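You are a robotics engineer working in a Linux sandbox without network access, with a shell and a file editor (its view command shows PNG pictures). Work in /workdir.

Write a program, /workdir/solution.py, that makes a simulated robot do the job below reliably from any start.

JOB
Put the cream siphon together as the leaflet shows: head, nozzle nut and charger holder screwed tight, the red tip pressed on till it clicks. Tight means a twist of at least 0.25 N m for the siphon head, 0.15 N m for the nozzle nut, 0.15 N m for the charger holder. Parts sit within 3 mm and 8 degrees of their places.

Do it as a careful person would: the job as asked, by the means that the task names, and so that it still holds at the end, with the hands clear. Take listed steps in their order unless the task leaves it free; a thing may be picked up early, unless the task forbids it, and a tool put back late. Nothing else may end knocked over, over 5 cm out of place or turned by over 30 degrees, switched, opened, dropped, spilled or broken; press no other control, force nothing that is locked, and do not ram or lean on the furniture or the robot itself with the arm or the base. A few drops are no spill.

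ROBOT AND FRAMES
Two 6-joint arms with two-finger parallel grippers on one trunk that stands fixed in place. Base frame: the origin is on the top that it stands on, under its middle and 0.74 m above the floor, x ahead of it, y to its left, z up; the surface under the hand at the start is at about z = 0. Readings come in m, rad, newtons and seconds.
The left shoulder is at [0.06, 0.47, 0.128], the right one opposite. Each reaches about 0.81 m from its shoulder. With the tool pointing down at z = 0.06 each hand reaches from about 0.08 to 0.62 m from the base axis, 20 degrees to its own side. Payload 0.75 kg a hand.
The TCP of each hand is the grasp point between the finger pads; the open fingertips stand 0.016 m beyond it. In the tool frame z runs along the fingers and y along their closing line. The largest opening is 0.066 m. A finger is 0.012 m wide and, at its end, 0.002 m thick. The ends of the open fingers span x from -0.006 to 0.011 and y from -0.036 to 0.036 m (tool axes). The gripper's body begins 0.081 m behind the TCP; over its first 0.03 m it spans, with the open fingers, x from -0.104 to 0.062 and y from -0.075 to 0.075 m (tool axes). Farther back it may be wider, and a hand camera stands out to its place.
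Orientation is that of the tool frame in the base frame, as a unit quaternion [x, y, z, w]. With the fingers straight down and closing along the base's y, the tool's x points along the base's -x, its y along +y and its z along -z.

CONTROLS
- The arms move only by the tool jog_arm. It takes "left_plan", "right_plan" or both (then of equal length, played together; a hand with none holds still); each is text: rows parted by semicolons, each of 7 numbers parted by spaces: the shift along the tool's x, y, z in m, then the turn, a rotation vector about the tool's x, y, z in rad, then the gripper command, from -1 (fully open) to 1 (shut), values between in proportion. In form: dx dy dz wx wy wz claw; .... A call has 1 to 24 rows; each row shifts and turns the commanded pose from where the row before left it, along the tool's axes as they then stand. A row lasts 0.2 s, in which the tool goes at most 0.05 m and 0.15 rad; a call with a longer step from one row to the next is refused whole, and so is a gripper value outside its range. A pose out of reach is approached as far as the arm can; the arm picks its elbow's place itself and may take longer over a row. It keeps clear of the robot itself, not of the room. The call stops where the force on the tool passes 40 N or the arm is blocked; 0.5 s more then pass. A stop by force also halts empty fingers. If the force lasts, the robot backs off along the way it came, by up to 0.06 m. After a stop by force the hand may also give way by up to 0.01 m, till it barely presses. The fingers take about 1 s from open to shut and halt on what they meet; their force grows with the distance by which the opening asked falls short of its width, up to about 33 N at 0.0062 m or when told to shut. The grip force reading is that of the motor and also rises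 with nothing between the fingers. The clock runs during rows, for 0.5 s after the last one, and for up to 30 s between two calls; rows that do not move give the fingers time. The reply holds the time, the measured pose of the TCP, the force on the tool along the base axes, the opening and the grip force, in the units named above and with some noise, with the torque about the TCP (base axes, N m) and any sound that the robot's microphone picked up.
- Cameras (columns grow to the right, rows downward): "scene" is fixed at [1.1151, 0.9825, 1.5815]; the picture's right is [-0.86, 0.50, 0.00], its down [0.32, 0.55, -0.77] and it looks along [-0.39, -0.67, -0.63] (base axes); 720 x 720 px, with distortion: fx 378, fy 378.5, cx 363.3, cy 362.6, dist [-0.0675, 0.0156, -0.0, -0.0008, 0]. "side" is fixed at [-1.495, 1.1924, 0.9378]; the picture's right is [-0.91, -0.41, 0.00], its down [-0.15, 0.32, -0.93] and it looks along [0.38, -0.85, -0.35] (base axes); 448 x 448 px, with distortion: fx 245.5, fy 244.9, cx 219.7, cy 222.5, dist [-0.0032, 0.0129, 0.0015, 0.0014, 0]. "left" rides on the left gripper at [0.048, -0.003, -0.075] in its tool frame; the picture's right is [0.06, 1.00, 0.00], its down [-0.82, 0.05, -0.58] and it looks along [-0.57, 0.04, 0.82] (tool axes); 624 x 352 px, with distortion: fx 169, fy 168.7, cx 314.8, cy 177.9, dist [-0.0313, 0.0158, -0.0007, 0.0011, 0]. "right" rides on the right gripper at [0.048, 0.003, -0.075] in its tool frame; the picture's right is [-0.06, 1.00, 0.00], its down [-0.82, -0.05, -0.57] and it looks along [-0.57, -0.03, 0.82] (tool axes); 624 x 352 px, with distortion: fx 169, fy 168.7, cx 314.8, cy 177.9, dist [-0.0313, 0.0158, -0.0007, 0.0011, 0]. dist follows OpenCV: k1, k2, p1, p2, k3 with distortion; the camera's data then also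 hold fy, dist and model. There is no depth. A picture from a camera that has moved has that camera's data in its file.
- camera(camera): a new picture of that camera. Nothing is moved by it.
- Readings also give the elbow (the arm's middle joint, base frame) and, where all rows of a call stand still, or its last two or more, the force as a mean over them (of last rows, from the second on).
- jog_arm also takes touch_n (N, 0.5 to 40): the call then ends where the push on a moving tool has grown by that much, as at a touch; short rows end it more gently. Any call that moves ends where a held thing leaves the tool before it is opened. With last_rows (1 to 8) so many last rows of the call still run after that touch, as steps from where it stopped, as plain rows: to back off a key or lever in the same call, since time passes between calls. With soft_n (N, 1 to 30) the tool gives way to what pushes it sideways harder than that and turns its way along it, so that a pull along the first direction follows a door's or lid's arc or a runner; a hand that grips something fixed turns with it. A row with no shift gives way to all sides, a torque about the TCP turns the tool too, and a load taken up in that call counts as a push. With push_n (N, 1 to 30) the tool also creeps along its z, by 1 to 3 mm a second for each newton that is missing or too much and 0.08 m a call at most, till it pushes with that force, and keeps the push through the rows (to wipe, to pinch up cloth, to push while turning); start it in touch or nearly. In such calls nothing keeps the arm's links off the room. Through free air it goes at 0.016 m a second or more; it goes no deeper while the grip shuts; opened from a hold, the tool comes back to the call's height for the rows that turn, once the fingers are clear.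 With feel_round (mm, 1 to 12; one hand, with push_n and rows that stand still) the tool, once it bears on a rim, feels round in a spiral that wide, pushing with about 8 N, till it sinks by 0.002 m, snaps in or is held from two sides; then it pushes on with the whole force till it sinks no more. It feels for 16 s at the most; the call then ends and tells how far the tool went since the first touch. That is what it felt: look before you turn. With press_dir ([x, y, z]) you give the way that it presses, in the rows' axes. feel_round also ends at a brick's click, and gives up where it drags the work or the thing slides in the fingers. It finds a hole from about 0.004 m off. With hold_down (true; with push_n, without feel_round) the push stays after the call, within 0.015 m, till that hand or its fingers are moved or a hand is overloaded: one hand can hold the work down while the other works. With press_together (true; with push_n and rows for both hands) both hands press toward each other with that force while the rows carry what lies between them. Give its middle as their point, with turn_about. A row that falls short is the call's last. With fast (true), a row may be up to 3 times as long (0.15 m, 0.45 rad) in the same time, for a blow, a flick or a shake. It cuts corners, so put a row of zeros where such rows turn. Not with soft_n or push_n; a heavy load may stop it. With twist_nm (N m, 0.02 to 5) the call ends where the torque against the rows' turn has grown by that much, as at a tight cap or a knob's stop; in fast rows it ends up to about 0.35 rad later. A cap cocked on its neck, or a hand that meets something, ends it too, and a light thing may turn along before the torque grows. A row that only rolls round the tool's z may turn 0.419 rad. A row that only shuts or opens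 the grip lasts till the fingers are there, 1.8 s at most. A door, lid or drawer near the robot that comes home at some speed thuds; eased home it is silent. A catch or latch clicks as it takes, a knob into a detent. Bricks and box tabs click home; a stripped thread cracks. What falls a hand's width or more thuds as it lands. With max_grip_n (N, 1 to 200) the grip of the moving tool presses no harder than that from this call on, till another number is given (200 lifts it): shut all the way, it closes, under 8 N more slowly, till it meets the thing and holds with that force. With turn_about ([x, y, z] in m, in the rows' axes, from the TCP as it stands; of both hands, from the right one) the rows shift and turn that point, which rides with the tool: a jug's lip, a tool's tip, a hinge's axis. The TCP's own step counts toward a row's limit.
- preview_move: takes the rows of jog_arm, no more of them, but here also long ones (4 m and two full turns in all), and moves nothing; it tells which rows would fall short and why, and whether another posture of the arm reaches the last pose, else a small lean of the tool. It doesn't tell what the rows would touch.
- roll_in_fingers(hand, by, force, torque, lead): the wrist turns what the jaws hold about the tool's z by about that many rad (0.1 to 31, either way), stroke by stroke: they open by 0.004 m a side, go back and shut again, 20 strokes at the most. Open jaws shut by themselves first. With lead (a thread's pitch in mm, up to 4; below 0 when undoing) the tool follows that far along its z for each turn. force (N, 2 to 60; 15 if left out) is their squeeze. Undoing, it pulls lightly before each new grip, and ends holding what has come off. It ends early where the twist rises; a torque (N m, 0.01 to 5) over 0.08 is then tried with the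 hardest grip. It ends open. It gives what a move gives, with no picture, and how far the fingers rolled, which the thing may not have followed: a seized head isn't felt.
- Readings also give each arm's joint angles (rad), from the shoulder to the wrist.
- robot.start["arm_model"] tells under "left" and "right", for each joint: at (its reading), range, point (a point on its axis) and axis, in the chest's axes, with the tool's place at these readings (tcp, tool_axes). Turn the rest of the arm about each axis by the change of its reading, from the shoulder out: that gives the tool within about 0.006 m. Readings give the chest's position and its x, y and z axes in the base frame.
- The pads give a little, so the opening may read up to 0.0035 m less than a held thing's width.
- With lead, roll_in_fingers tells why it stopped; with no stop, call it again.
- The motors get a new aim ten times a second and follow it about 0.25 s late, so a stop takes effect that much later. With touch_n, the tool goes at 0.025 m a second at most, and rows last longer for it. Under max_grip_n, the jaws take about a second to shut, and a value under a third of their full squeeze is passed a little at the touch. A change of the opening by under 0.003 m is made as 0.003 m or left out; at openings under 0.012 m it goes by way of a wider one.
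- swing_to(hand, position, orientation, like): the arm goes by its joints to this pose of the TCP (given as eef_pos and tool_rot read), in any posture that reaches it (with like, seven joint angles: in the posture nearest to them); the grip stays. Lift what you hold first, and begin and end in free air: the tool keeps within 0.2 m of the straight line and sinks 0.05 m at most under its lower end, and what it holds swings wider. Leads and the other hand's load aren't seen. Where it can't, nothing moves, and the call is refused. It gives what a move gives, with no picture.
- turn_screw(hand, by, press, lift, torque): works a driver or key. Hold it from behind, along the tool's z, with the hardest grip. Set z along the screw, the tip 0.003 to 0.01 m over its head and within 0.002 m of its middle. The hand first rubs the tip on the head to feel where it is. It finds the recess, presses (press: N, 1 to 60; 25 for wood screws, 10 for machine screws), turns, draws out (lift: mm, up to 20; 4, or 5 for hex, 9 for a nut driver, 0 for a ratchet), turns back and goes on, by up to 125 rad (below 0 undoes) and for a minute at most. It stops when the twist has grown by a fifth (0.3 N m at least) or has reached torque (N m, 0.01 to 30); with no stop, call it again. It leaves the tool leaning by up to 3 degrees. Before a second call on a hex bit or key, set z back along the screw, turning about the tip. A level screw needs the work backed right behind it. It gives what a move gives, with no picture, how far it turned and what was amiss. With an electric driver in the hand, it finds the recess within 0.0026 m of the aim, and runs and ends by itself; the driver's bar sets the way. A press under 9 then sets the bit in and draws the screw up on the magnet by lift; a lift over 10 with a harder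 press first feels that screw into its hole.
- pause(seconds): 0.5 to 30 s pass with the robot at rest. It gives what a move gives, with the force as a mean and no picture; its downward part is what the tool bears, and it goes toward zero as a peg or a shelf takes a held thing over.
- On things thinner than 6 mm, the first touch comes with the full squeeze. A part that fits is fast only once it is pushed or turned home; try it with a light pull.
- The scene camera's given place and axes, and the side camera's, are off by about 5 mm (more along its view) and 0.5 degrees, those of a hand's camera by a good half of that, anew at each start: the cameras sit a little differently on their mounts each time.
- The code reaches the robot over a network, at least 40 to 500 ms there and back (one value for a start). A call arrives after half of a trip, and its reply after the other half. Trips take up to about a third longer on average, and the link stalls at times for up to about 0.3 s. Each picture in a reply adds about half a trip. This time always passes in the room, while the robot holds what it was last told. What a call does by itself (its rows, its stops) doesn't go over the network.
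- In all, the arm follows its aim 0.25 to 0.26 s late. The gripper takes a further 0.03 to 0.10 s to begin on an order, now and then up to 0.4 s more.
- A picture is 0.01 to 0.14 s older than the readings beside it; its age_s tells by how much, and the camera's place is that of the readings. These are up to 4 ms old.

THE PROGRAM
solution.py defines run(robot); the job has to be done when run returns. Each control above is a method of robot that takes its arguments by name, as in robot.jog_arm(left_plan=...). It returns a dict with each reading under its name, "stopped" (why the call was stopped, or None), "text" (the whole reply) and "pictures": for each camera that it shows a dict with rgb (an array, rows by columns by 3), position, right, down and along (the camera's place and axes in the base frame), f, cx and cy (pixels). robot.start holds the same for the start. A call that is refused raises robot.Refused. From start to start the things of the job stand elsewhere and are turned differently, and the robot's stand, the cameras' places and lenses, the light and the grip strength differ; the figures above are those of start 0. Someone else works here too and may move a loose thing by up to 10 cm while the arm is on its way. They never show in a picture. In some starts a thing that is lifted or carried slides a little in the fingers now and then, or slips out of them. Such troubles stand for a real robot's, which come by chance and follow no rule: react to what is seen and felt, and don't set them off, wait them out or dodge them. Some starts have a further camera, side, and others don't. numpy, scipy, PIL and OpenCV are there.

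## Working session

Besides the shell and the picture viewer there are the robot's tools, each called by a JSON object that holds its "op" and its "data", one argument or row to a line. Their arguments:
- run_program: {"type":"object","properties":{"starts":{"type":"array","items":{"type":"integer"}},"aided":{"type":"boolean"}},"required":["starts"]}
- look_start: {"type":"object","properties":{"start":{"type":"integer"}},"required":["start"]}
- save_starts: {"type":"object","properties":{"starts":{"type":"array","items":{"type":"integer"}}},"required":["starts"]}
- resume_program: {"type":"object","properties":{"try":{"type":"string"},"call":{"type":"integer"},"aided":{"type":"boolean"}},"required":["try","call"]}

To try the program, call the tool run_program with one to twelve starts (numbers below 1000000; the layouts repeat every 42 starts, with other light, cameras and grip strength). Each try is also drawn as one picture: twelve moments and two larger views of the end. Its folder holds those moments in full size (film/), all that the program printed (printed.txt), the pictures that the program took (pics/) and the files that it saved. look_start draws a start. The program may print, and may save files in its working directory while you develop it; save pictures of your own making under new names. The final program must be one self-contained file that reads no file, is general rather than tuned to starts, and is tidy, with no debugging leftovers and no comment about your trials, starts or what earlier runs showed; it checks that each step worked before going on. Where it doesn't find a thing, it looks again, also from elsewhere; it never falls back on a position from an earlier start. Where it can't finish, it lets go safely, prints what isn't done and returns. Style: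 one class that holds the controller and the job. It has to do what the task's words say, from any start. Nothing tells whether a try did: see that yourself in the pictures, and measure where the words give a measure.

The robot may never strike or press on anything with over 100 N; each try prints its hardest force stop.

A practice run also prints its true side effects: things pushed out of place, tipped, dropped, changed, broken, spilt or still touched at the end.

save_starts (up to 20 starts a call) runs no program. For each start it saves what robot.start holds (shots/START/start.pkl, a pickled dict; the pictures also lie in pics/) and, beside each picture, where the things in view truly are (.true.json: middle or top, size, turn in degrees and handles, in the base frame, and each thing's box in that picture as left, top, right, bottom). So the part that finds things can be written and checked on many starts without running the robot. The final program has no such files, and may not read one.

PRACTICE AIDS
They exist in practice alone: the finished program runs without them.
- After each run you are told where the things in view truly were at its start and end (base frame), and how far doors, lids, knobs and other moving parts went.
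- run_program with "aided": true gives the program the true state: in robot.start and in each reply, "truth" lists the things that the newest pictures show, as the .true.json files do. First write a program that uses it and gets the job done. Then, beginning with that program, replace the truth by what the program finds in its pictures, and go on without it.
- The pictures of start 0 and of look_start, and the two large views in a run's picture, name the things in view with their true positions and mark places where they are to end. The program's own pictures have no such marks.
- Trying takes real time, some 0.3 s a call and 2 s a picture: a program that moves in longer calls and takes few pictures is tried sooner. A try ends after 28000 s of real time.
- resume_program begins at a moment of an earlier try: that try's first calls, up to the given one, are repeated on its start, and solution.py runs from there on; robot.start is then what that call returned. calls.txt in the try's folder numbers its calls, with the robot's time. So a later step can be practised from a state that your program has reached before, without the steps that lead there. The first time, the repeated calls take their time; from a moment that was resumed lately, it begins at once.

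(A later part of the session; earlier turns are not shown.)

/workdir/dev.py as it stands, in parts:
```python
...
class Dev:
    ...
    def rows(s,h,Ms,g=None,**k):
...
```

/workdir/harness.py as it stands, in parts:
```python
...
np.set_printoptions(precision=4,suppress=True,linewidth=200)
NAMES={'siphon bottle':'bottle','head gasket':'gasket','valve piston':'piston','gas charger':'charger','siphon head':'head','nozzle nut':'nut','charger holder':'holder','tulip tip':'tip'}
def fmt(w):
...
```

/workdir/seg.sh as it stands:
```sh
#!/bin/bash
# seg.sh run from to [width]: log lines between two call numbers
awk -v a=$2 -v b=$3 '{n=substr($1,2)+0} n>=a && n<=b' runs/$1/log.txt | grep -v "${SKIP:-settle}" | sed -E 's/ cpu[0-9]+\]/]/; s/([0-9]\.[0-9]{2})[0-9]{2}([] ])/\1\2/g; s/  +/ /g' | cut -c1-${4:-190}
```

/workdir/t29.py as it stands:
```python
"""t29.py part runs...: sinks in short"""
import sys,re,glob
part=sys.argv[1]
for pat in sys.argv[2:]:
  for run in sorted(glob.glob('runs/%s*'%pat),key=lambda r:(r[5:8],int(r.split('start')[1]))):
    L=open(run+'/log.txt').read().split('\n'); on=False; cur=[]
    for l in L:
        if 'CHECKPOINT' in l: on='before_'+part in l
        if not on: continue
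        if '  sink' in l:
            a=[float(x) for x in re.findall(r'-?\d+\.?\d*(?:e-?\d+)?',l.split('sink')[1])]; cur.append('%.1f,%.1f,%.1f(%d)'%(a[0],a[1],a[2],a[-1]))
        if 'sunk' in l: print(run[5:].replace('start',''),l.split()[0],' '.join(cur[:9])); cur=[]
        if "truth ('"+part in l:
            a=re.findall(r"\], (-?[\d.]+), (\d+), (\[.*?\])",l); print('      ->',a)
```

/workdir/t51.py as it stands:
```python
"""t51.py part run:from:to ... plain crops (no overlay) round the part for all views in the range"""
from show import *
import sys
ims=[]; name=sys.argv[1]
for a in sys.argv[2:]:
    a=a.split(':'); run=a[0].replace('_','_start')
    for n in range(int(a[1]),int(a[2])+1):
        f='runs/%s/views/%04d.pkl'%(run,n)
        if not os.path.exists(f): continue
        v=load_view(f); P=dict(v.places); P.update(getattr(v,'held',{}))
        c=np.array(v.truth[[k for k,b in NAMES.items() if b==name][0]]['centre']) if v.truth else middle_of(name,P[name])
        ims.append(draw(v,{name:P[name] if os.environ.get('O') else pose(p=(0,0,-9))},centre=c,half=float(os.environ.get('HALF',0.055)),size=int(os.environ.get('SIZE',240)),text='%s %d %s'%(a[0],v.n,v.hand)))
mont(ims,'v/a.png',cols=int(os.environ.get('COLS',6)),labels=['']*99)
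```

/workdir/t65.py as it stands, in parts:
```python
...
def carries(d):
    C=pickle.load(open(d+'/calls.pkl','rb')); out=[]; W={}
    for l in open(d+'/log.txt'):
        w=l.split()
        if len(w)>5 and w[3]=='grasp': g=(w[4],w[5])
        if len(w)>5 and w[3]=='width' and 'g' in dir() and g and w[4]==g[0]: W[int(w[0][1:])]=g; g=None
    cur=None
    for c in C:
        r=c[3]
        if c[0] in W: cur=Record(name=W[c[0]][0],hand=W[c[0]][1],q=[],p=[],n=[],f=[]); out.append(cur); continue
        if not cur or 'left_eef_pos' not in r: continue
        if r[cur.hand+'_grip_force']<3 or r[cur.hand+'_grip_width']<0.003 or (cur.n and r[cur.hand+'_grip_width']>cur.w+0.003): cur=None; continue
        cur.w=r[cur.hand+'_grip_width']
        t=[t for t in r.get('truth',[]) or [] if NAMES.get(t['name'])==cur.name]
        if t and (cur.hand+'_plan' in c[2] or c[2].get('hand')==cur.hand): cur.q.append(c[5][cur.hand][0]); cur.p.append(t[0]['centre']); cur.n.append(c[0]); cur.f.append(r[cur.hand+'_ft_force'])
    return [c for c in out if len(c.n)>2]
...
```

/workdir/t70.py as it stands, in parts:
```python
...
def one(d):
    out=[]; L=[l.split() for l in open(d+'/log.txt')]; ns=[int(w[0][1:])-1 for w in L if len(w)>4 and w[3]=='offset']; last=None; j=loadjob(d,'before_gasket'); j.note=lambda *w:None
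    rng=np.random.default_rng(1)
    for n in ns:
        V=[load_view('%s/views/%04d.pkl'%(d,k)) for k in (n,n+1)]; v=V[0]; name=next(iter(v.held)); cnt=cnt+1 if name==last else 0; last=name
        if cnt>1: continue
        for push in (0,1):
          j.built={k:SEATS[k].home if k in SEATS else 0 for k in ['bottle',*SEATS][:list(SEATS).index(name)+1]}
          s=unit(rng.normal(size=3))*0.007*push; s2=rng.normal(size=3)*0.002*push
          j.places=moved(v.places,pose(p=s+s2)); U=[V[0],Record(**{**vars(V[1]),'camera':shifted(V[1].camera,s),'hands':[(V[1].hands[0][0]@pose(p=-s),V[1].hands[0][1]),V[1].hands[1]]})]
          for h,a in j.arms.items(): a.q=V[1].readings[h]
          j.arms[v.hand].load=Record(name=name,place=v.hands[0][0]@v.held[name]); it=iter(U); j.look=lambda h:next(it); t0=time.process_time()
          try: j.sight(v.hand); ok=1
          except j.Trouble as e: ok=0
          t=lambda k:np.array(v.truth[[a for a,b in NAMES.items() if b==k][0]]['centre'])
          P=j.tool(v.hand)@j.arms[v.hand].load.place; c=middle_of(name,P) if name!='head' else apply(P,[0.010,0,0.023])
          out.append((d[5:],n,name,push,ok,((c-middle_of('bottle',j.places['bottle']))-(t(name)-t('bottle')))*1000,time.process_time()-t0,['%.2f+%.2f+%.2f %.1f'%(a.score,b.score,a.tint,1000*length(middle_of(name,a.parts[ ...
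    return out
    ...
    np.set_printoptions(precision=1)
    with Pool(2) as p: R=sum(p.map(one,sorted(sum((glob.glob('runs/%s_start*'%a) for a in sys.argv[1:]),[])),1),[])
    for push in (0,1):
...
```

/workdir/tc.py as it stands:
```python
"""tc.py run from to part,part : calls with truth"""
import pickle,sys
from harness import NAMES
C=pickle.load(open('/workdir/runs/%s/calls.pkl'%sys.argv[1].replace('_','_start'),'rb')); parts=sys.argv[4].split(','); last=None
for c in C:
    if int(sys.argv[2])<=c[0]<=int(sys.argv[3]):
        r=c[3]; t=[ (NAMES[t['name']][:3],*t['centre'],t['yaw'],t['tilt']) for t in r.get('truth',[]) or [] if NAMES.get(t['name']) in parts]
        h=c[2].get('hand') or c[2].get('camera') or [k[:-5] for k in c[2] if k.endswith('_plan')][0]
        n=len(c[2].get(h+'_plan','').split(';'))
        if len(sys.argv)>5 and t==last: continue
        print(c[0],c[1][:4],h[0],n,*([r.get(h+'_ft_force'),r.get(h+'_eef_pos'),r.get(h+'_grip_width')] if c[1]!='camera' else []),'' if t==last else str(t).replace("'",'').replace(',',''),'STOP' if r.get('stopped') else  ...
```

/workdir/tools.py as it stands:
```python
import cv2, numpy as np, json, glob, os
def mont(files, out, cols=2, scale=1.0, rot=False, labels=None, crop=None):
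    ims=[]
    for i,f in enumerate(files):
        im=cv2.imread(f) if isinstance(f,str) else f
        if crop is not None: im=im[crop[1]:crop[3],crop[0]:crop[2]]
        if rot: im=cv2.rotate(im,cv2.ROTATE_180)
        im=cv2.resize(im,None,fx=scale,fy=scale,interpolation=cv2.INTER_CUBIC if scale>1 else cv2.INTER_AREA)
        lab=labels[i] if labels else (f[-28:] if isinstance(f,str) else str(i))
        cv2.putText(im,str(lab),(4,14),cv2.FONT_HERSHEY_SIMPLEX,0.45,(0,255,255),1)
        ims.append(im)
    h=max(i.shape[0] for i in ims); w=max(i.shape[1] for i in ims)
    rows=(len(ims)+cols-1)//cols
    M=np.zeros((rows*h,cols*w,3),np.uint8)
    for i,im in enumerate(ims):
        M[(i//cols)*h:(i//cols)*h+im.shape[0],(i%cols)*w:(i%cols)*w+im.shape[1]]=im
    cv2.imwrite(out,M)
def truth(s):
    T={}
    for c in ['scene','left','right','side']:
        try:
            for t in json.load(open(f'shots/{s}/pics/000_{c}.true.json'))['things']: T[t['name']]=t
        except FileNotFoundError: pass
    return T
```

```bash
cd /workdir && python t29.py gasket 030 | cut -c1-200; python tc.py 030_23 116 236 gasket,bottle 1 | cut -c1-200 | head -70
```

```text
030_17 [120 0.1,0.7,1.9(4) -0.6,-0.2,-1.9(3) 0.0,-0.3,-4.6(2)
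      -> [('-33.0', '0', '[0.132, 0.143]'), ('-6.0', '0', '[0.0, 0.14]')]
030_20 [126 -0.4,-0.2,1.5(2) 0.8,0.1,-1.7(1) 0.7,-0.2,-4.3(4) -0.4,-0.3,-3.8(7) 0.0,0.1,-4.0(9) -0.0,0.2,-4.0(7) -0.1,-0.1,-4.0(0)
      -> [('-79.0', '0', '[0.142, 0.153]'), ('87.0', '0', '[0.01, 0.15]')]
030_23 [123 0.1,1.0,-1.3(2) 0.2,-0.9,-0.9(4) -0.2,-0.7,-1.1(-1) -0.4,-1.7,-1.3(9)
030_23 [145 1.2,-1.5,1.2(0) 1.2,0.2,-0.9(7) 0.1,-1.7,-0.7(8) 0.7,-0.2,-0.8(8) 0.7,-0.0,-1.1(11)
030_23 [161 0.7,-2.1,4.9(2) 0.0,-0.3,-1.0(5) -0.4,-1.1,-1.0(6) -0.6,-1.0,-1.2(9) -0.5,-0.9,-1.3(11)
030_23 [176 -0.4,-0.2,-0.2(0) -0.9,-1.4,-1.1(11)
030_23 [231 0.0,-0.1,1.3(1) 0.9,0.9,-1.7(2) -0.9,-0.0,-1.8(-1) -0.7,-0.7,-1.8(3) -0.4,-0.6,-2.2(2)
      -> [('114.0', '1', '[0.148, 0.16]'), ('169.0', '0', '[0.01, 0.15]')]
      -> [('114.0', '1', '[0.148, 0.16]'), ('169.0', '0', '[0.01, 0.15]')]
030_23 [343 0.1,-0.7,1.7(2) 0.1,1.0,-0.1(3) -0.2,0.8,-1.5(10)
030_23 [351 -0.8,-0.8,1.4(2) -1.1,-0.3,-1.0(3) -0.5,0.3,-1.6(8) -0.1,1.3,-1.9(14)
      -> [('111.0', '0', '[0.142, 0.153]'), ('171.0', '0', '[0.01, 0.15]')]
030_25 [118 -0.4,0.8,-0.3(-1) -0.4,0.9,-0.3(7) -0.0,0.7,-0.4(10)
030_25 [129 -0.5,0.7,-0.7(-1) -1.2,-1.5,-0.9(12)
030_25 [135 0.3,0.6,2.8(1) 0.1,-1.1,-0.1(2) 0.1,-1.4,-1.4(13)
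030_25 [147 0.5,0.0,0.3(-2) 0.5,-0.9,-0.9(8) 0.1,-1.5,-1.0(15)
030_25 [194 0.9,0.8,0.6(2) -0.5,-0.8,-1.4(5) -1.0,-1.3,-2.1(15)
      -> [('-74.0', '0', '[0.132, 0.143]'), ('-99.0', '0', '[0.0, 0.14]')]
030_26 [121 0.6,-1.1,2.1(2) -0.4,-0.2,-1.5(2) -0.2,0.2,-3.4(4) -0.1,0.1,-5.6(7)
      -> [('-95.0', '0', '[0.142, 0.153]'), ('-25.0', '0', '[0.01, 0.15]')]
030_27 [119 0.5,0.2,2.2(0) 0.6,1.2,-0.7(3) -0.2,-0.3,-5.1(3)
      -> [('45.0', '0', '[0.142, 0.153]'), ('37.0', '0', '[0.01, 0.15]')]
030_28 [121 0.1,0.8,-0.5(2) -0.3,-0.2,-1.9(7) -0.3,-0.3,-2.1(7) -0.4,-0.1,-2.3(0) -0.3,-0.4,-3.4(4) -0.4,-0.4,-5.0(7)
      -> [('-170.0', '0', '[0.142, 0.153]'), ('-118.0', '0', '[0.01, 0.15]')]
030_29 [93 -0.3,0.1,-0.1(1) -0.7,-0.3,-2.2(0) -0.7,-0.2,-2.2(1) -0.6,-0.2,-2.2(3) -0.3,-0.9,-2.0(5)
      -> [('-98.0', '0', '[0.142, 0.153]'), ('-9.0', '0', '[0.01, 0.15]')]
030_30 [222 -0.4,0.9,-0.3(3) 0.0,-0.2,0.1(5) -0.4,-1.7,0.2(12)
030_30 [239 0.5,-0.7,2.8(2) 0.1,-0.4,-0.1(6) 0.2,-0.0,-0.0(6) 0.3,-0.0,0.1(2) 0.3,-0.0,0.1(6)
030_30 [255 -0.2,0.5,0.4(1) -0.3,0.2,0.5(5) 0.0,-0.7,0.5(1) -0.1,-0.9,0.5(3)
030_30 [274 -0.8,-0.3,2.6(2) 0.0,0.6,0.3(2) 0.4,-2.1,0.8(10)
030_30 [330 -1.0,-0.8,2.0(0) -0.7,0.3,-1.7(0) -0.5,-0.3,-4.2(1) -0.6,0.1,-4.4(1) -0.6,0.1,-4.4(2) -0.3,0.1,-6.2(2)
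      -> [('-174.0', '0', '[0.132, 0.143]'), ('-111.0', '0', '[0.0, 0.14]')]
030_31 [138 0.1,-0.1,-0.3(1) 0.1,-0.1,-2.0(4) -0.1,-1.0,-4.0(5) -0.3,0.1,-4.9(11)
      -> [('126.0', '9', '[0.141, 0.161]'), ('-129.0', '0', '[0.01, 0.15]')]
      -> [('126.0', '9', '[0.141, 0.161]'), ('-129.0', '0', '[0.01, 0.15]')]
030_31 [205 0.4,-0.4,3.9(2) -0.2,0.9,1.3(3) -1.1,-0.3,-1.2(3) -0.4,0.0,-2.3(10) -0.5,-0.2,-2.4(11)
      -> [('109.0', '0', '[0.142, 0.153]'), ('-129.0', '0', '[0.01, 0.15]')]
030_32 [118 0.6,-0.0,0.3(1) 0.0,0.5,-3.4(1) 0.1,0.5,-3.4(3) 0.1,0.3,-4.4(16)
      -> [('109.0', '2', '[0.145, 0.158]'), ('158.0', '0', '[0.01, 0.15]')]
030_33 [128 -1.0,2.0,2.2(2) 0.3,0.3,-1.4(2) -0.3,-0.6,-4.1(8) -0.1,-0.5,-4.3(5) 0.3,1.4,-4.1(2) 0.9,1.3,-4.1(14)
      -> [('-114.0', '0', '[0.142, 0.153]'), ('99.0', '0', '[0.01, 0.15]')]
116 jog_ l 2 [1.4, -10.7, 1.6] [0.1925, -0.0931, 0.1771] 0.0079 [(bot 0.213 -0.088 0.08 166.0 0) (gas 0.212 -0.088 0.159 126.0 0)] 
119 jog_ l 1 [2.6, -11.1, 2.6] [0.1926, -0.0919, 0.1729] 0.0079 [(bot 0.213 -0.088 0.08 166.0 0) (gas 0.213 -0.087 0.155 126.0 0)] 
120 jog_ l 1 [1.6, -5.9, 4.1] [0.1928, -0.0936, 0.173] 0.0079 [(bot 0.213 -0.088 0.08 167.0 0) (gas 0.213 -0.088 0.155 126.0 1)] 
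121 jog_ l 1 [-2.9, 8.1, -1.3] [0.1925, -0.0936, 0.1729] 0.0079 [(bot 0.213 -0.088 0.08 167.0 0) (gas 0.213 -0.088 0.155 127.0 1)] 
122 jog_ l 1 [-0.1, -2.2, 9.8] [0.1925, -0.0945, 0.1728] 0.0079 [(bot 0.212 -0.088 0.08 167.0 0) (gas 0.213 -0.089 0.155 127.0 1)] 
123 jog_ l 1 [0.3, -4.4, -0.7] [0.1926, -0.0937, 0.1729] 0.0079 [(bot 0.212 -0.088 0.08 167.0 0) (gas 0.213 -0.088 0.155 127.0 1)] 
124 jog_ l 3 [0.1, 0.5, -4.1] [0.1931, -0.0933, 0.1839] 0.0079 [(bot 0.212 -0.088 0.08 167.0 0) (gas 0.213 -0.088 0.166 126.0 0)] 
127 jog_ l 2 [2.0, -8.9, 1.2] [0.1916, -0.0926, 0.1791] 0.0079 [(bot 0.212 -0.088 0.08 167.0 0) (gas 0.212 -0.087 0.161 126.0 0)] 
128 jog_ l 2 [2.0, -6.6, 1.5] [0.1921, -0.0916, 0.1762] 0.0079 [(bot 0.212 -0.088 0.08 167.0 0) (gas 0.212 -0.086 0.158 126.0 0)] 
129 jog_ l 2 [0.5, -6.6, 2.0] [0.1922, -0.0919, 0.1755] 0.0079 [(bot 0.212 -0.088 0.08 167.0 0) (gas 0.213 -0.087 0.157 126.0 0)] 
130 jog_ l 2 [-0.5, 3.6, -2.2] [0.1921, -0.0922, 0.1757] 0.0079 [(bot 0.212 -0.088 0.08 167.0 0) (gas 0.212 -0.087 0.158 126.0 0)] 
131 jog_ l 2 [0.0, 0.6, -1.0] [0.1921, -0.0942, 0.1797] 0.0079 [(bot 0.212 -0.088 0.08 167.0 0) (gas 0.213 -0.089 0.161 126.0 1)] 
132 jog_ l 2 [2.1, -4.8, 3.0] [0.1921, -0.0925, 0.1766] 0.0079 [(bot 0.212 -0.088 0.08 167.0 0) (gas 0.213 -0.087 0.158 126.0 0)] 
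135 jog_ l 2 [-0.4, 4.9, -1.2] [0.1905, -0.0924, 0.177] 0.0079 [(bot 0.212 -0.088 0.08 167.0 0) (gas 0.211 -0.087 0.159 126.0 0)] 
136 jog_ l 2 [-1.6, 3.9, -1.9] [0.19, -0.0925, 0.177] 0.0079 [(bot 0.212 -0.088 0.08 167.0 0) (gas 0.21 -0.087 0.159 126.0 0)] 
137 jog_ l 2 [-0.2, 5.0, 0.4] [0.192, -0.0934, 0.1773] 0.0079 [(bot 0.212 -0.088 0.08 167.0 0) (gas 0.212 -0.088 0.159 126.0 1)] 
140 jog_ l 1 [0.6, 1.7, -0.3] [0.1929, -0.0939, 0.1749] 0.0079 [(bot 0.212 -0.088 0.08 167.0 0) (gas 0.214 -0.089 0.157 126.0 1)] 
141 jog_ l 1 [1.2, -4.0, 7.7] [0.1927, -0.0926, 0.1727] 0.0079 [(bot 0.212 -0.088 0.08 167.0 0) (gas 0.213 -0.087 0.155 126.0 0)] 
142 jog_ l 1 [0.7, -4.4, 8.6] [0.1918, -0.0943, 0.1729] 0.0079 [(bot 0.212 -0.089 0.08 168.0 1) (gas 0.212 -0.089 0.155 126.0 1)] 
143 jog_ l 1 [0.3, 3.4, 8.8] [0.1922, -0.0929, 0.1727] 0.0079 [(bot 0.212 -0.088 0.08 168.0 0) (gas 0.213 -0.087 0.155 126.0 1)] 
145 jog_ l 1 [-0.4, 5.2, 2.4] [0.1923, -0.0924, 0.1728] 0.0079 [(bot 0.212 -0.088 0.08 168.0 0) (gas 0.213 -0.087 0.155 127.0 1)] 
146 jog_ l 3 [-0.5, 4.6, -4.2] [0.1916, -0.0924, 0.1822] 0.0079 [(bot 0.212 -0.088 0.08 168.0 0) (gas 0.212 -0.087 0.164 126.0 0)] 
149 jog_ l 1 [1.1, -7.9, 1.4] [0.1902, -0.0924, 0.177] 0.0079 [(bot 0.212 -0.088 0.08 168.0 0) (gas 0.211 -0.087 0.159 126.0 0)] 
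150 jog_ l 2 [-1.9, 3.9, -3.2] [0.1909, -0.0918, 0.1761] 0.0079 [(bot 0.212 -0.088 0.08 168.0 0) (gas 0.211 -0.087 0.158 126.0 0)] 
151 jog_ l 2 [-0.9, 0.2, 0.1] [0.1912, -0.0919, 0.1777] 0.0079 [(bot 0.212 -0.088 0.08 168.0 0) (gas 0.211 -0.087 0.16 126.0 0)] 
152 jog_ l 2 [-2.0, 6.7, -2.4] [0.1914, -0.0919, 0.1777] 0.0079 [(bot 0.212 -0.088 0.08 168.0 0) (gas 0.212 -0.087 0.16 126.0 0)] 
154 came l 1 [(bot 0.212 -0.088 0.08 168.0 0) (gas 0.212 -0.088 0.16 126.0 0)] 
155 came r 1 [(bot 0.212 -0.088 0.08 168.0 0) (gas 0.212 -0.088 0.16 126.0 1)] 
156 jog_ l 1 [1.8, -4.7, 2.6] [0.192, -0.0939, 0.1787] 0.0079 [(bot 0.212 -0.088 0.08 168.0 0) (gas 0.212 -0.089 0.161 126.0 1)] 
157 jog_ l 1 [1.3, -8.5, 5.7] [0.1912, -0.0925, 0.1728] 0.0079 [(bot 0.212 -0.088 0.08 168.0 0) (gas 0.212 -0.087 0.155 126.0 1)] 
158 jog_ l 1 [0.9, -4.6, 6.9] [0.1909, -0.0932, 0.1728] 0.0079 [(bot 0.212 -0.088 0.08 168.0 0) (gas 0.212 -0.088 0.155 126.0 1)] 
159 jog_ l 1 [0.1, -3.5, 9.3] [0.1907, -0.0931, 0.1727] 0.0079 [(bot 0.212 -0.088 0.08 168.0 0) (gas 0.211 -0.088 0.155 126.0 1)] 
162 jog_ l 3 [0.0, 3.2, -4.0] [0.1914, -0.0915, 0.1839] 0.0079 [(bot 0.212 -0.088 0.08 168.0 0) (gas 0.212 -0.086 0.166 126.0 0)] 
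165 jog_ l 2 [0.4, -2.6, 3.8] [0.1919, -0.0929, 0.1798] 0.0079 [(bot 0.212 -0.088 0.08 168.0 0) (gas 0.212 -0.088 0.162 126.0 1)] 
166 jog_ l 2 [1.5, -2.3, 2.6] [0.1904, -0.0927, 0.1751] 0.0079 [(bot 0.212 -0.088 0.08 168.0 0) (gas 0.211 -0.087 0.157 126.0 0)] 
167 jog_ l 2 [-0.9, 2.5, -0.1] [0.1903, -0.0945, 0.1795] 0.0079 [(bot 0.212 -0.088 0.08 168.0 0) (gas 0.211 -0.089 0.162 126.0 1)] 
168 jog_ l 2 [0.9, -3.5, 2.4] [0.1897, -0.0924, 0.174] 0.0076 [(bot 0.212 -0.088 0.08 168.0 0) (gas 0.211 -0.087 0.156 126.0 0)] 
169 jog_ l 2 [-0.2, 3.7, -1.4] [0.1912, -0.0933, 0.1796] 0.0076 [(bot 0.212 -0.088 0.08 168.0 0) (gas 0.212 -0.088 0.162 126.0 0)] 
170 jog_ l 2 [0.9, -3.7, 1.6] [0.1911, -0.0921, 0.1731] 0.0076 [(bot 0.212 -0.088 0.08 168.0 0) (gas 0.211 -0.087 0.155 126.0 0)] 
171 jog_ l 2 [0.2, -1.6, -0.3] [0.1913, -0.0935, 0.1811] 0.0076 [(bot 0.212 -0.088 0.08 168.0 0) (gas 0.212 -0.088 0.163 126.0 0)] 
172 jog_ l 2 [0.1, -5.5, 2.4] [0.1908, -0.0932, 0.1758] 0.0076 [(bot 0.212 -0.088 0.08 168.0 0) (gas 0.211 -0.088 0.158 126.0 0)] 
175 jog_ l 1 [-0.8, 2.0, 0.1] [0.1909, -0.0932, 0.1737] 0.0076 [(bot 0.212 -0.088 0.08 168.0 0) (gas 0.211 -0.088 0.156 126.0 1)] 
176 jog_ l 1 [0.5, -6.0, 11.7] [0.1906, -0.0944, 0.1729] 0.0076 [(bot 0.211 -0.089 0.08 169.0 0) (gas 0.211 -0.089 0.155 126.0 1)] 
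177 jog_ l 3 [-1.1, 3.4, -4.4] [0.1908, -0.0924, 0.1775] 0.0076 [(bot 0.211 -0.088 0.08 169.0 0) (gas 0.211 -0.087 0.159 126.0 0)] 
178 jog_ r 14 [3.6, 1.5, 4.1] [0.2446, -0.413, 0.2857] 0.059 [(bot 0.211 -0.088 0.08 169.0 0) (gas 0.211 -0.087 0.16 126.0 0)] 
179 jog_ l 5 [-0.8, 2.8, -3.9] [0.1924, -0.092, 0.2015] 0.0076 [(bot 0.211 -0.088 0.08 169.0 0) (gas 0.213 -0.087 0.184 126.0 0)] 
180 jog_ l 17 [2.4, -8.2, 1.0] [0.1848, 0.0248, 0.1376] 0.0076 [(bot 0.211 -0.088 0.08 169.0 0) (gas 0.186 0.044 0.12 -168.0 19)] 
181 jog_ l 17 [1.3, -5.2, -2.1] [0.1642, 0.2025, 0.0512] 0.0076 [(bot 0.211 -0.088 0.08 169.0 0) (gas 0.151 0.207 0.037 -79.0 1)] 
182 jog_ l 6 [0.7, -1.0, 2.3] [0.1643, 0.2059, 0.0256] 0.0076 [(bot 0.211 -0.088 0.08 169.0 0) (gas 0.151 0.211 0.011 -79.0 1)] 
183 jog_ l 2 [0.2, -1.9, 2.3] [0.1644, 0.2058, 0.0216] 0.0076 [(bot 0.211 -0.088 0.08 169.0 0) (gas 0.152 0.211 0.007 -79.0 1)] 
184 jog_ l 1 [-0.3, -0.9, 2.4] [0.1644, 0.206, 0.0212] 0.0198 [(bot 0.211 -0.088 0.08 169.0 0) (gas 0.152 0.211 0.006 -79.0 0)] 
207 jog_ l 1 [-1.4, -0.8, 1.1] [0.1651, 0.2089, 0.0211] 0.0079 [(bot 0.211 -0.088 0.08 169.0 0) (gas 0.151 0.211 0.006 -79.0 0)] 
208 jog_ l 6 [-0.5, 0.6, -4.7] [0.1658, 0.2075, 0.0553] 0.0079 [(bot 0.211 -0.088 0.08 169.0 0) (gas 0.152 0.209 0.039 -79.0 0)] 
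209 jog_ l 18 [-1.0, 6.7, -1.7] [0.1901, 0.0261, 0.1467] 0.0079 [(bot 0.211 -0.088 0.08 169.0 0) (gas 0.19 0.045 0.128 -177.0 21)] 
210 jog_ l 17 [-0.4, -1.5, 2.4] [0.1882, -0.0907, 0.2051] 0.0079 [(bot 0.211 -0.088 0.08 169.0 0) (gas 0.209 -0.085 0.185 115.0 2)] 
215 jog_ l 5 [1.9, -7.2, 2.5] [0.19, -0.0936, 0.1879] 0.0079 [(bot 0.211 -0.088 0.08 169.0 0) (gas 0.211 -0.088 0.168 115.0 1)] 
216 jog_ l 2 [1.4, -4.0, 0.4] [0.1888, -0.0924, 0.1809] 0.0079 [(bot 0.211 -0.088 0.08 169.0 0) (gas 0.21 -0.087 0.161 115.0 1)] 
217 jog_ l 2 [1.3, -2.1, -2.8] [0.1899, -0.0942, 0.1881] 0.0079 [(bot 0.211 -0.088 0.08 169.0 0) (gas 0.211 -0.089 0.168 114.0 1)] 
218 jog_ l 2 [0.8, -7.5, 1.5] [0.189, -0.0937, 0.1869] 0.0079 [(bot 0.211 -0.088 0.08 169.0 0) (gas 0.21 -0.088 0.167 115.0 1)] 
219 jog_ l 2 [2.0, -10.3, 1.6] [0.1887, -0.0925, 0.1845] 0.0079 [(bot 0.211 -0.088 0.08 169.0 0) (gas 0.21 -0.087 0.165 115.0 1)] 
222 jog_ l 1 [3.6, -10.5, 2.3] [0.1909, -0.0925, 0.1795] 0.0079 [(bot 0.211 -0.088 0.08 169.0 0) (gas 0.212 -0.087 0.16 115.0 1)] 
223 jog_ l 2 [0.5, -6.5, 0.1] [0.1893, -0.0929, 0.1794] 0.0079 [(bot 0.211 -0.088 0.08 169.0 0) (gas 0.21 -0.088 0.16 115.0 1)] 
226 jog_ l 1 [2.9, -9.4, 1.8] [0.1892, -0.093, 0.1771] 0.0079 [(bot 0.211 -0.088 0.08 169.0 0) (gas 0.21 -0.088 0.157 114.0 1)] 
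227 jog_ l 1 [1.8, -11.5, 2.3] [0.1897, -0.0919, 0.1739] 0.0079 [(bot 0.211 -0.088 0.08 169.0 0) (gas 0.211 -0.086 0.155 114.0 0)] 
228 jog_ l 1 [-0.8, 8.2, -1.0] [0.1881, -0.0929, 0.1739] 0.0079 [(bot 0.211 -0.088 0.08 169.0 0) (gas 0.21 -0.088 0.154 115.0 0)] 
229 jog_ l 1 [0.2, -1.4, 3.9] [0.1884, -0.0934, 0.1739] 0.0079 [(bot 0.211 -0.088 0.08 169.0 0) (gas 0.209 -0.088 0.154 115.0 1)] 
230 jog_ l 1 [-1.7, 8.7, 2.7] [0.1887, -0.0934, 0.1736] 0.0079 [(bot 0.211 -0.088 0.08 169.0 0) (gas 0.21 -0.088 0.154 114.0 1)] 
```

```bash
cd /workdir && HALF=0.04 SIZE=300 COLS=5 python t51.py gasket 030_23:224:235 030_23:290:293 030_31:132:142
```

```text
(no output)
```

View /workdir/v/a.png

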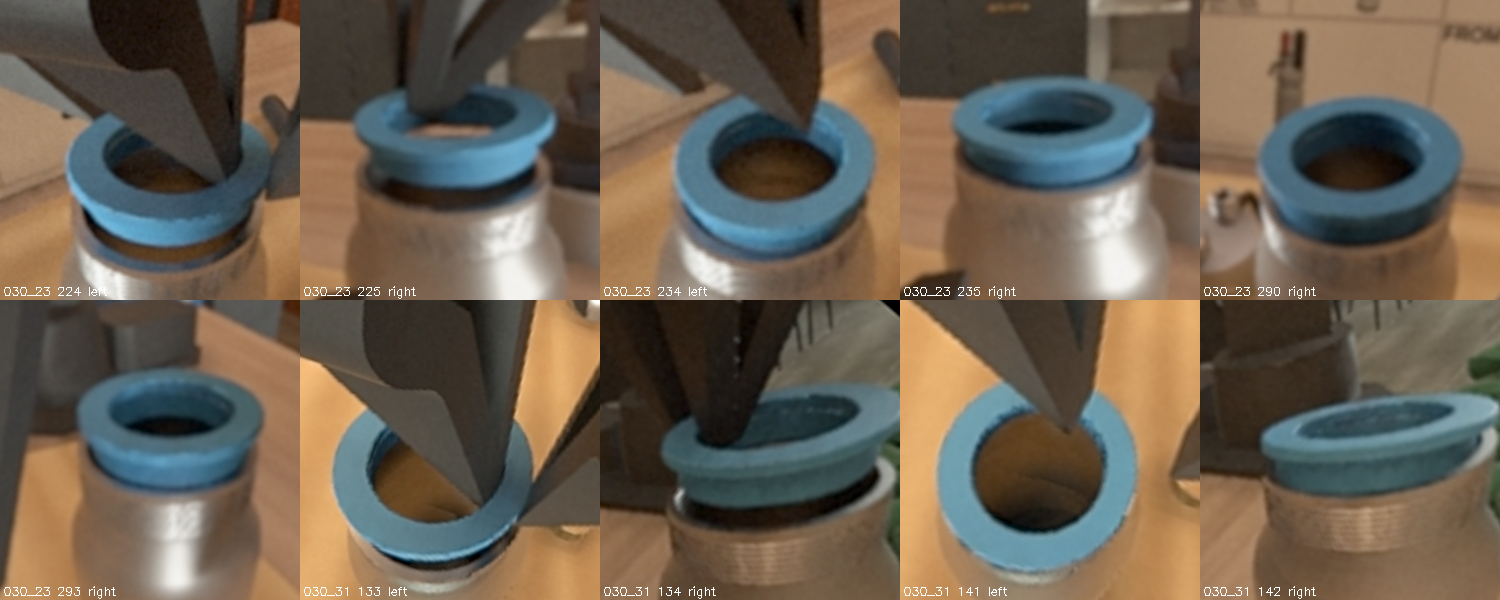

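```bash
cd /workdir && SKIP="match" ./seg.sh 030_start30 84 128 170 | head -50; python tc.py 030_30 84 222 gasket 1 | cut -c1-200 | head -30; ./seg.sh 030_start31 118 142 170; O=1 HALF=0.045 SIZE=260 COLS=6 python t51.py gasket 030_30:86:99 030_30:115:125 030_30:212:222 030_31:118:134
```

```text
[84 142s] refit built 0.71 [0.22 0.916 0.09] -1.257e-14
[87 151s] DONE bottle ('bottle', [0.162, -0.104, 0.07], -112.0, 0, [0.0, 0.14])
[87 151s] CHECKPOINT before_gasket 87
[92 162s] grasp gasket left cost 2.562 tilt 0.44 [ 0.95 0.47 1.53 0.08 1.52 -2.91] 0.024
[95 166s] refit gasket 0.57 [-2.66 0.40 -0.16]
[96 167s] settle [-1.1 0.2 -0.4] [ 1. -2. -6.]
[97 167s] refit gasket 0.61 [-0.88 0.26 -0.33]
[98 169s] settle [-0.2 -0. -1.8] [-4. 2. 6.]
[100 176s] width gasket 0.0118
[100 176s] TROUBLE the left hand missed the gasket
[102 179s] settle [0.4 0.6 3.2] [2. 1. 6.]
[109 194s] refit built 0.65 [ 0.08 -0.06 -0.25] -1.052e-14
[113 206s] grasp gasket left cost 2.575 tilt 0.44 [ 0.95 0.47 1.52 0.06 1.54 -2.89] 0.024
[117 218s] refit gasket 0.57 [-3.036 1.58 -0.68]
[118 219s] settle [ 0.5 -0.1 -1.4] [-7. -2. 3.]
[119 219s] refit gasket 0.58 [-0.59 -0.31 0.10]
[120 221s] settle [-1.6 -0.9 -1.2] [-3. 2. -5.]
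[121 222s] settle [-1.5 -0.9 -1.2] [-1. 1. -1.]
[122 223s] settle [-1.5 -0.9 -1.2] [-1. 1. -1.]
[123 224s] settle [-1.4 -0.8 -1.1] [-1. 1. 0.]
[124 225s] settle [-1.4 -0.8 -1.1] [-3. 3. -1.]
[126 231s] width gasket 0.0148
[126 231s] TROUBLE the left hand missed the gasket
[128 235s] settle [5.8 2.6 5.3] [ 6. -13. 12.]
84 came r 1 [(gas 0.246 0.143 0.016 16.0 0)] 
100 jog_ l 1 [4.3, 1.1, 12.9] [0.2608, 0.161, 0.023] 0.0118 [(gas 0.247 0.148 0.016 12.0 0)] 
126 jog_ l 1 [7.7, 4.8, 14.6] [0.262, 0.1656, 0.023] 0.0148 [(gas 0.247 0.151 0.016 10.0 0)] 
196 jog_ l 1 [5.6, 1.5, 13.0] [0.264, 0.1694, 0.023] 0.0091 [(gas 0.251 0.157 0.016 7.0 0)] 
197 jog_ l 6 [-0.2, 0.7, -3.2] [0.2537, 0.1593, 0.0529] 0.008 [(gas 0.24 0.147 0.046 7.0 1)] 
198 jog_ l 13 [-1.4, 2.7, -0.8] [0.2356, 0.0155, 0.15] 0.008 [(gas 0.247 0.006 0.142 72.0 19)] 
199 jog_ l 12 [-1.5, 9.2, -2.4] [0.142, -0.1016, 0.1829] 0.008 [(gas 0.162 -0.101 0.175 117.0 3)] 
204 jog_ l 5 [1.2, -10.0, 1.1] [0.1407, -0.1029, 0.1617] 0.008 [(gas 0.162 -0.103 0.154 117.0 2)] 
205 jog_ l 2 [0.4, -2.1, -2.1] [0.1427, -0.1044, 0.1649] 0.008 [(gas 0.164 -0.105 0.157 117.0 1)] 
208 jog_ l 2 [1.8, -9.4, 1.4] [0.1411, -0.1029, 0.1571] 0.008 [(gas 0.162 -0.104 0.149 117.0 0)] 
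209 jog_ l 2 [2.5, -10.3, 1.4] [0.14, -0.1034, 0.1578] 0.008 [(gas 0.161 -0.104 0.15 117.0 1)] 
210 jog_ l 2 [0.0, 0.2, -1.2] [0.1405, -0.1028, 0.1578] 0.008 [(gas 0.162 -0.104 0.15 117.0 0)] 
211 jog_ l 2 [-0.2, -1.7, -0.1] [0.1407, -0.1028, 0.1578] 0.008 [(gas 0.162 -0.103 0.15 117.0 0)] 
212 jog_ l 2 [0.2, -1.5, -0.6] [0.1408, -0.1029, 0.158] 0.008 [(gas 0.162 -0.104 0.15 117.0 0)] 
215 jog_ l 2 [1.1, -4.7, 1.4] [0.1416, -0.1052, 0.159] 0.008 [(gas 0.163 -0.106 0.152 117.0 1)] 
216 jog_ l 2 [0.4, -3.2, 0.1] [0.1408, -0.1036, 0.1558] 0.008 [(gas 0.162 -0.104 0.148 117.0 1)] 
219 jog_ l 1 [1.2, 0.9, 3.9] [0.1407, -0.1029, 0.1531] 0.008 [(gas 0.162 -0.104 0.146 117.0 0)] 
220 jog_ l 1 [0.7, -2.3, 5.1] [0.1408, -0.1039, 0.1534] 0.008 [(gas 0.162 -0.105 0.146 117.0 1)] 
221 jog_ l 1 [1.6, -2.7, 12.3] [0.14, -0.1051, 0.1535] 0.008 [(gas 0.161 -0.106 0.146 117.0 1)] 
222 jog_ l 1 [-1.1, 5.7, 0.2] [0.14, -0.1034, 0.1534] 0.008 [(gas 0.162 -0.104 0.146 117.0 1)] 
[119 193s] fit gasket 0.69 [-0.01 0.193 -0.03] top 0.62 [ 0.15 -0.02 -0.56] eye [ 0.01 -0.20 -0.59] tint 0.85 
[119 193s] offset [ 0.61 -0.32 11.26] [-0.00 -0.01]
[125 200s] lowered 3.5 [-0.25 -0.16 4.25]
[127 200s] fit gasket 0.71 [-0.14 0.18 0.40] top 0.62 [-0.195 -0.44 1.78] eye [-0.20 -0.18 0.55] tint 0.89 
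[127 200s] offset [0.52 0.56 3.097 ] [-0.00 -0.00]
[132 205s] lowered 3.5 [ 0.10 -0.44 2.84]
[134 205s] fit gasket 0.70 [-0.04 0.12 0.35] top 0.61 [ 0.41 -0.57 0.49] eye [ 0.14 -0.67 0.91] tint 0.89 
[134 205s] offset [0.285 0.65 2.70] [-0.00 -0.00]
[135 207s] sink [ 0.14 -0.10 -0.30] 0 4.5 1.2
[136 208s] sink [ 0.09 -0.11 -1.964 ] 0.51 4.5 4.4
[137 208s] sink [-0.06 -0.97 -3.99] 0.45 4.5 5.4
[138 209s] sink [-0.27 0.08 -4.93] 1.058 4.5 11.3
[138 209s] sunk 4.933
[142 212s] fit gasket 0.80 [-0.65 0.82 2.08] top 0.66 [-0.466 0.13 -0.69] eye [-0.26 -0.797 0.68] tint 0.89 other
[142 212s] inspect gasket 0.80 [0.29 0.64 2.78] 0.1571
[142 212s] truth ('gasket', [0.307, 0.129, 0.151], 126.0, 9, [0.141, 0.161]) ('bottle', [0.307, 0.129, 0.08], -129.0, 0, [0.01, 0.15])
[142 212s] TROUBLE the gasket does not sit right
```

View /workdir/v/a.png

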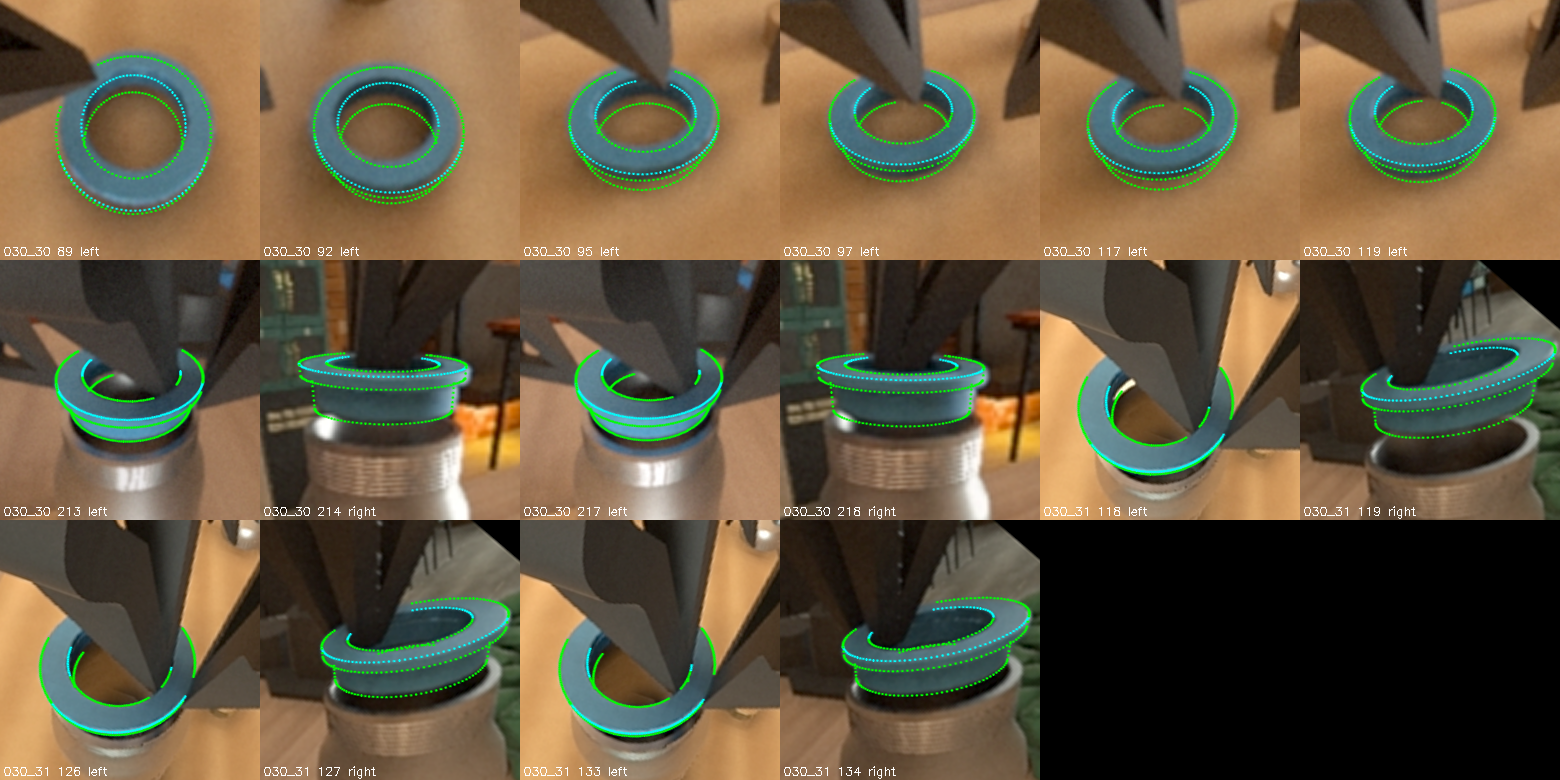

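```bash
cd /workdir && cat > t72.py <<'EOF'
from show import *
import sys
name=sys.argv[1]; tn=[a for a,b in NAMES.items() if b==name][0]; rows=[]
for d in sorted(sum((glob.glob('runs/%s_start*'%a) for a in sys.argv[2:]),[])):
    C={c[0]:c for c in pickle.load(open(d+'/calls.pkl','rb'))}; step=None; seq=[]
    for l in open(d+'/log.txt'):
        w=l.replace('[ ','[').split()
        if len(w)<4: continue
        if w[3]=='CHECKPOINT': step=w[4]
        if step!='before_'+name: continue
        if w[3]=='grasp': tilt=w[9]
        if w[3]=='sink': seq.append((int(w[0][1:]),[float(x) for x in l.split('sink')[1].replace('[',' ').replace(']',' ').split()]))
        if w[3]=='sunk':
            T=lambda n,k:([t for t in C[n][3].get('truth',[]) if t['name']==k] or [None])[0]
            n,o=([s for s in seq if s[1][2]<0.6] or seq)[0]; g,b=T(n,tn),T(n,'siphon bottle'); e=T(seq[-1][0],tn)
            if g and b and e: rows.append(((g['yaw']-b['yaw'])%90,d[5:],n,np.round(o[:2],1).tolist(),np.round((np.array(g['centre'])-b['centre'])[:2]*1000).tolist(),'true depth %.0f'%((b['centre'][2]+0.07+0.0055-e['centre'][2])*1000),'est',w[4],'tilt',g['tilt'],e['tilt'],tilt,g['size'] if 'size' in g else ''))
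            seq=[]
for r in sorted(rows): print(*r)
EOF
python t72.py gasket 022 024 026 028 030
```

```text
Traceback (most recent call last):
  File "/workdir/t72.py", line 12, in <module>
    if w[3]=='sink': seq.append((int(w[0][1:]),[float(x) for x in l.split('sink')[1].replace('[',' ').replace(']',' ').split()]))
                                                ~~~~~^^^
ValueError: could not convert string to float: '-1.8,'
```

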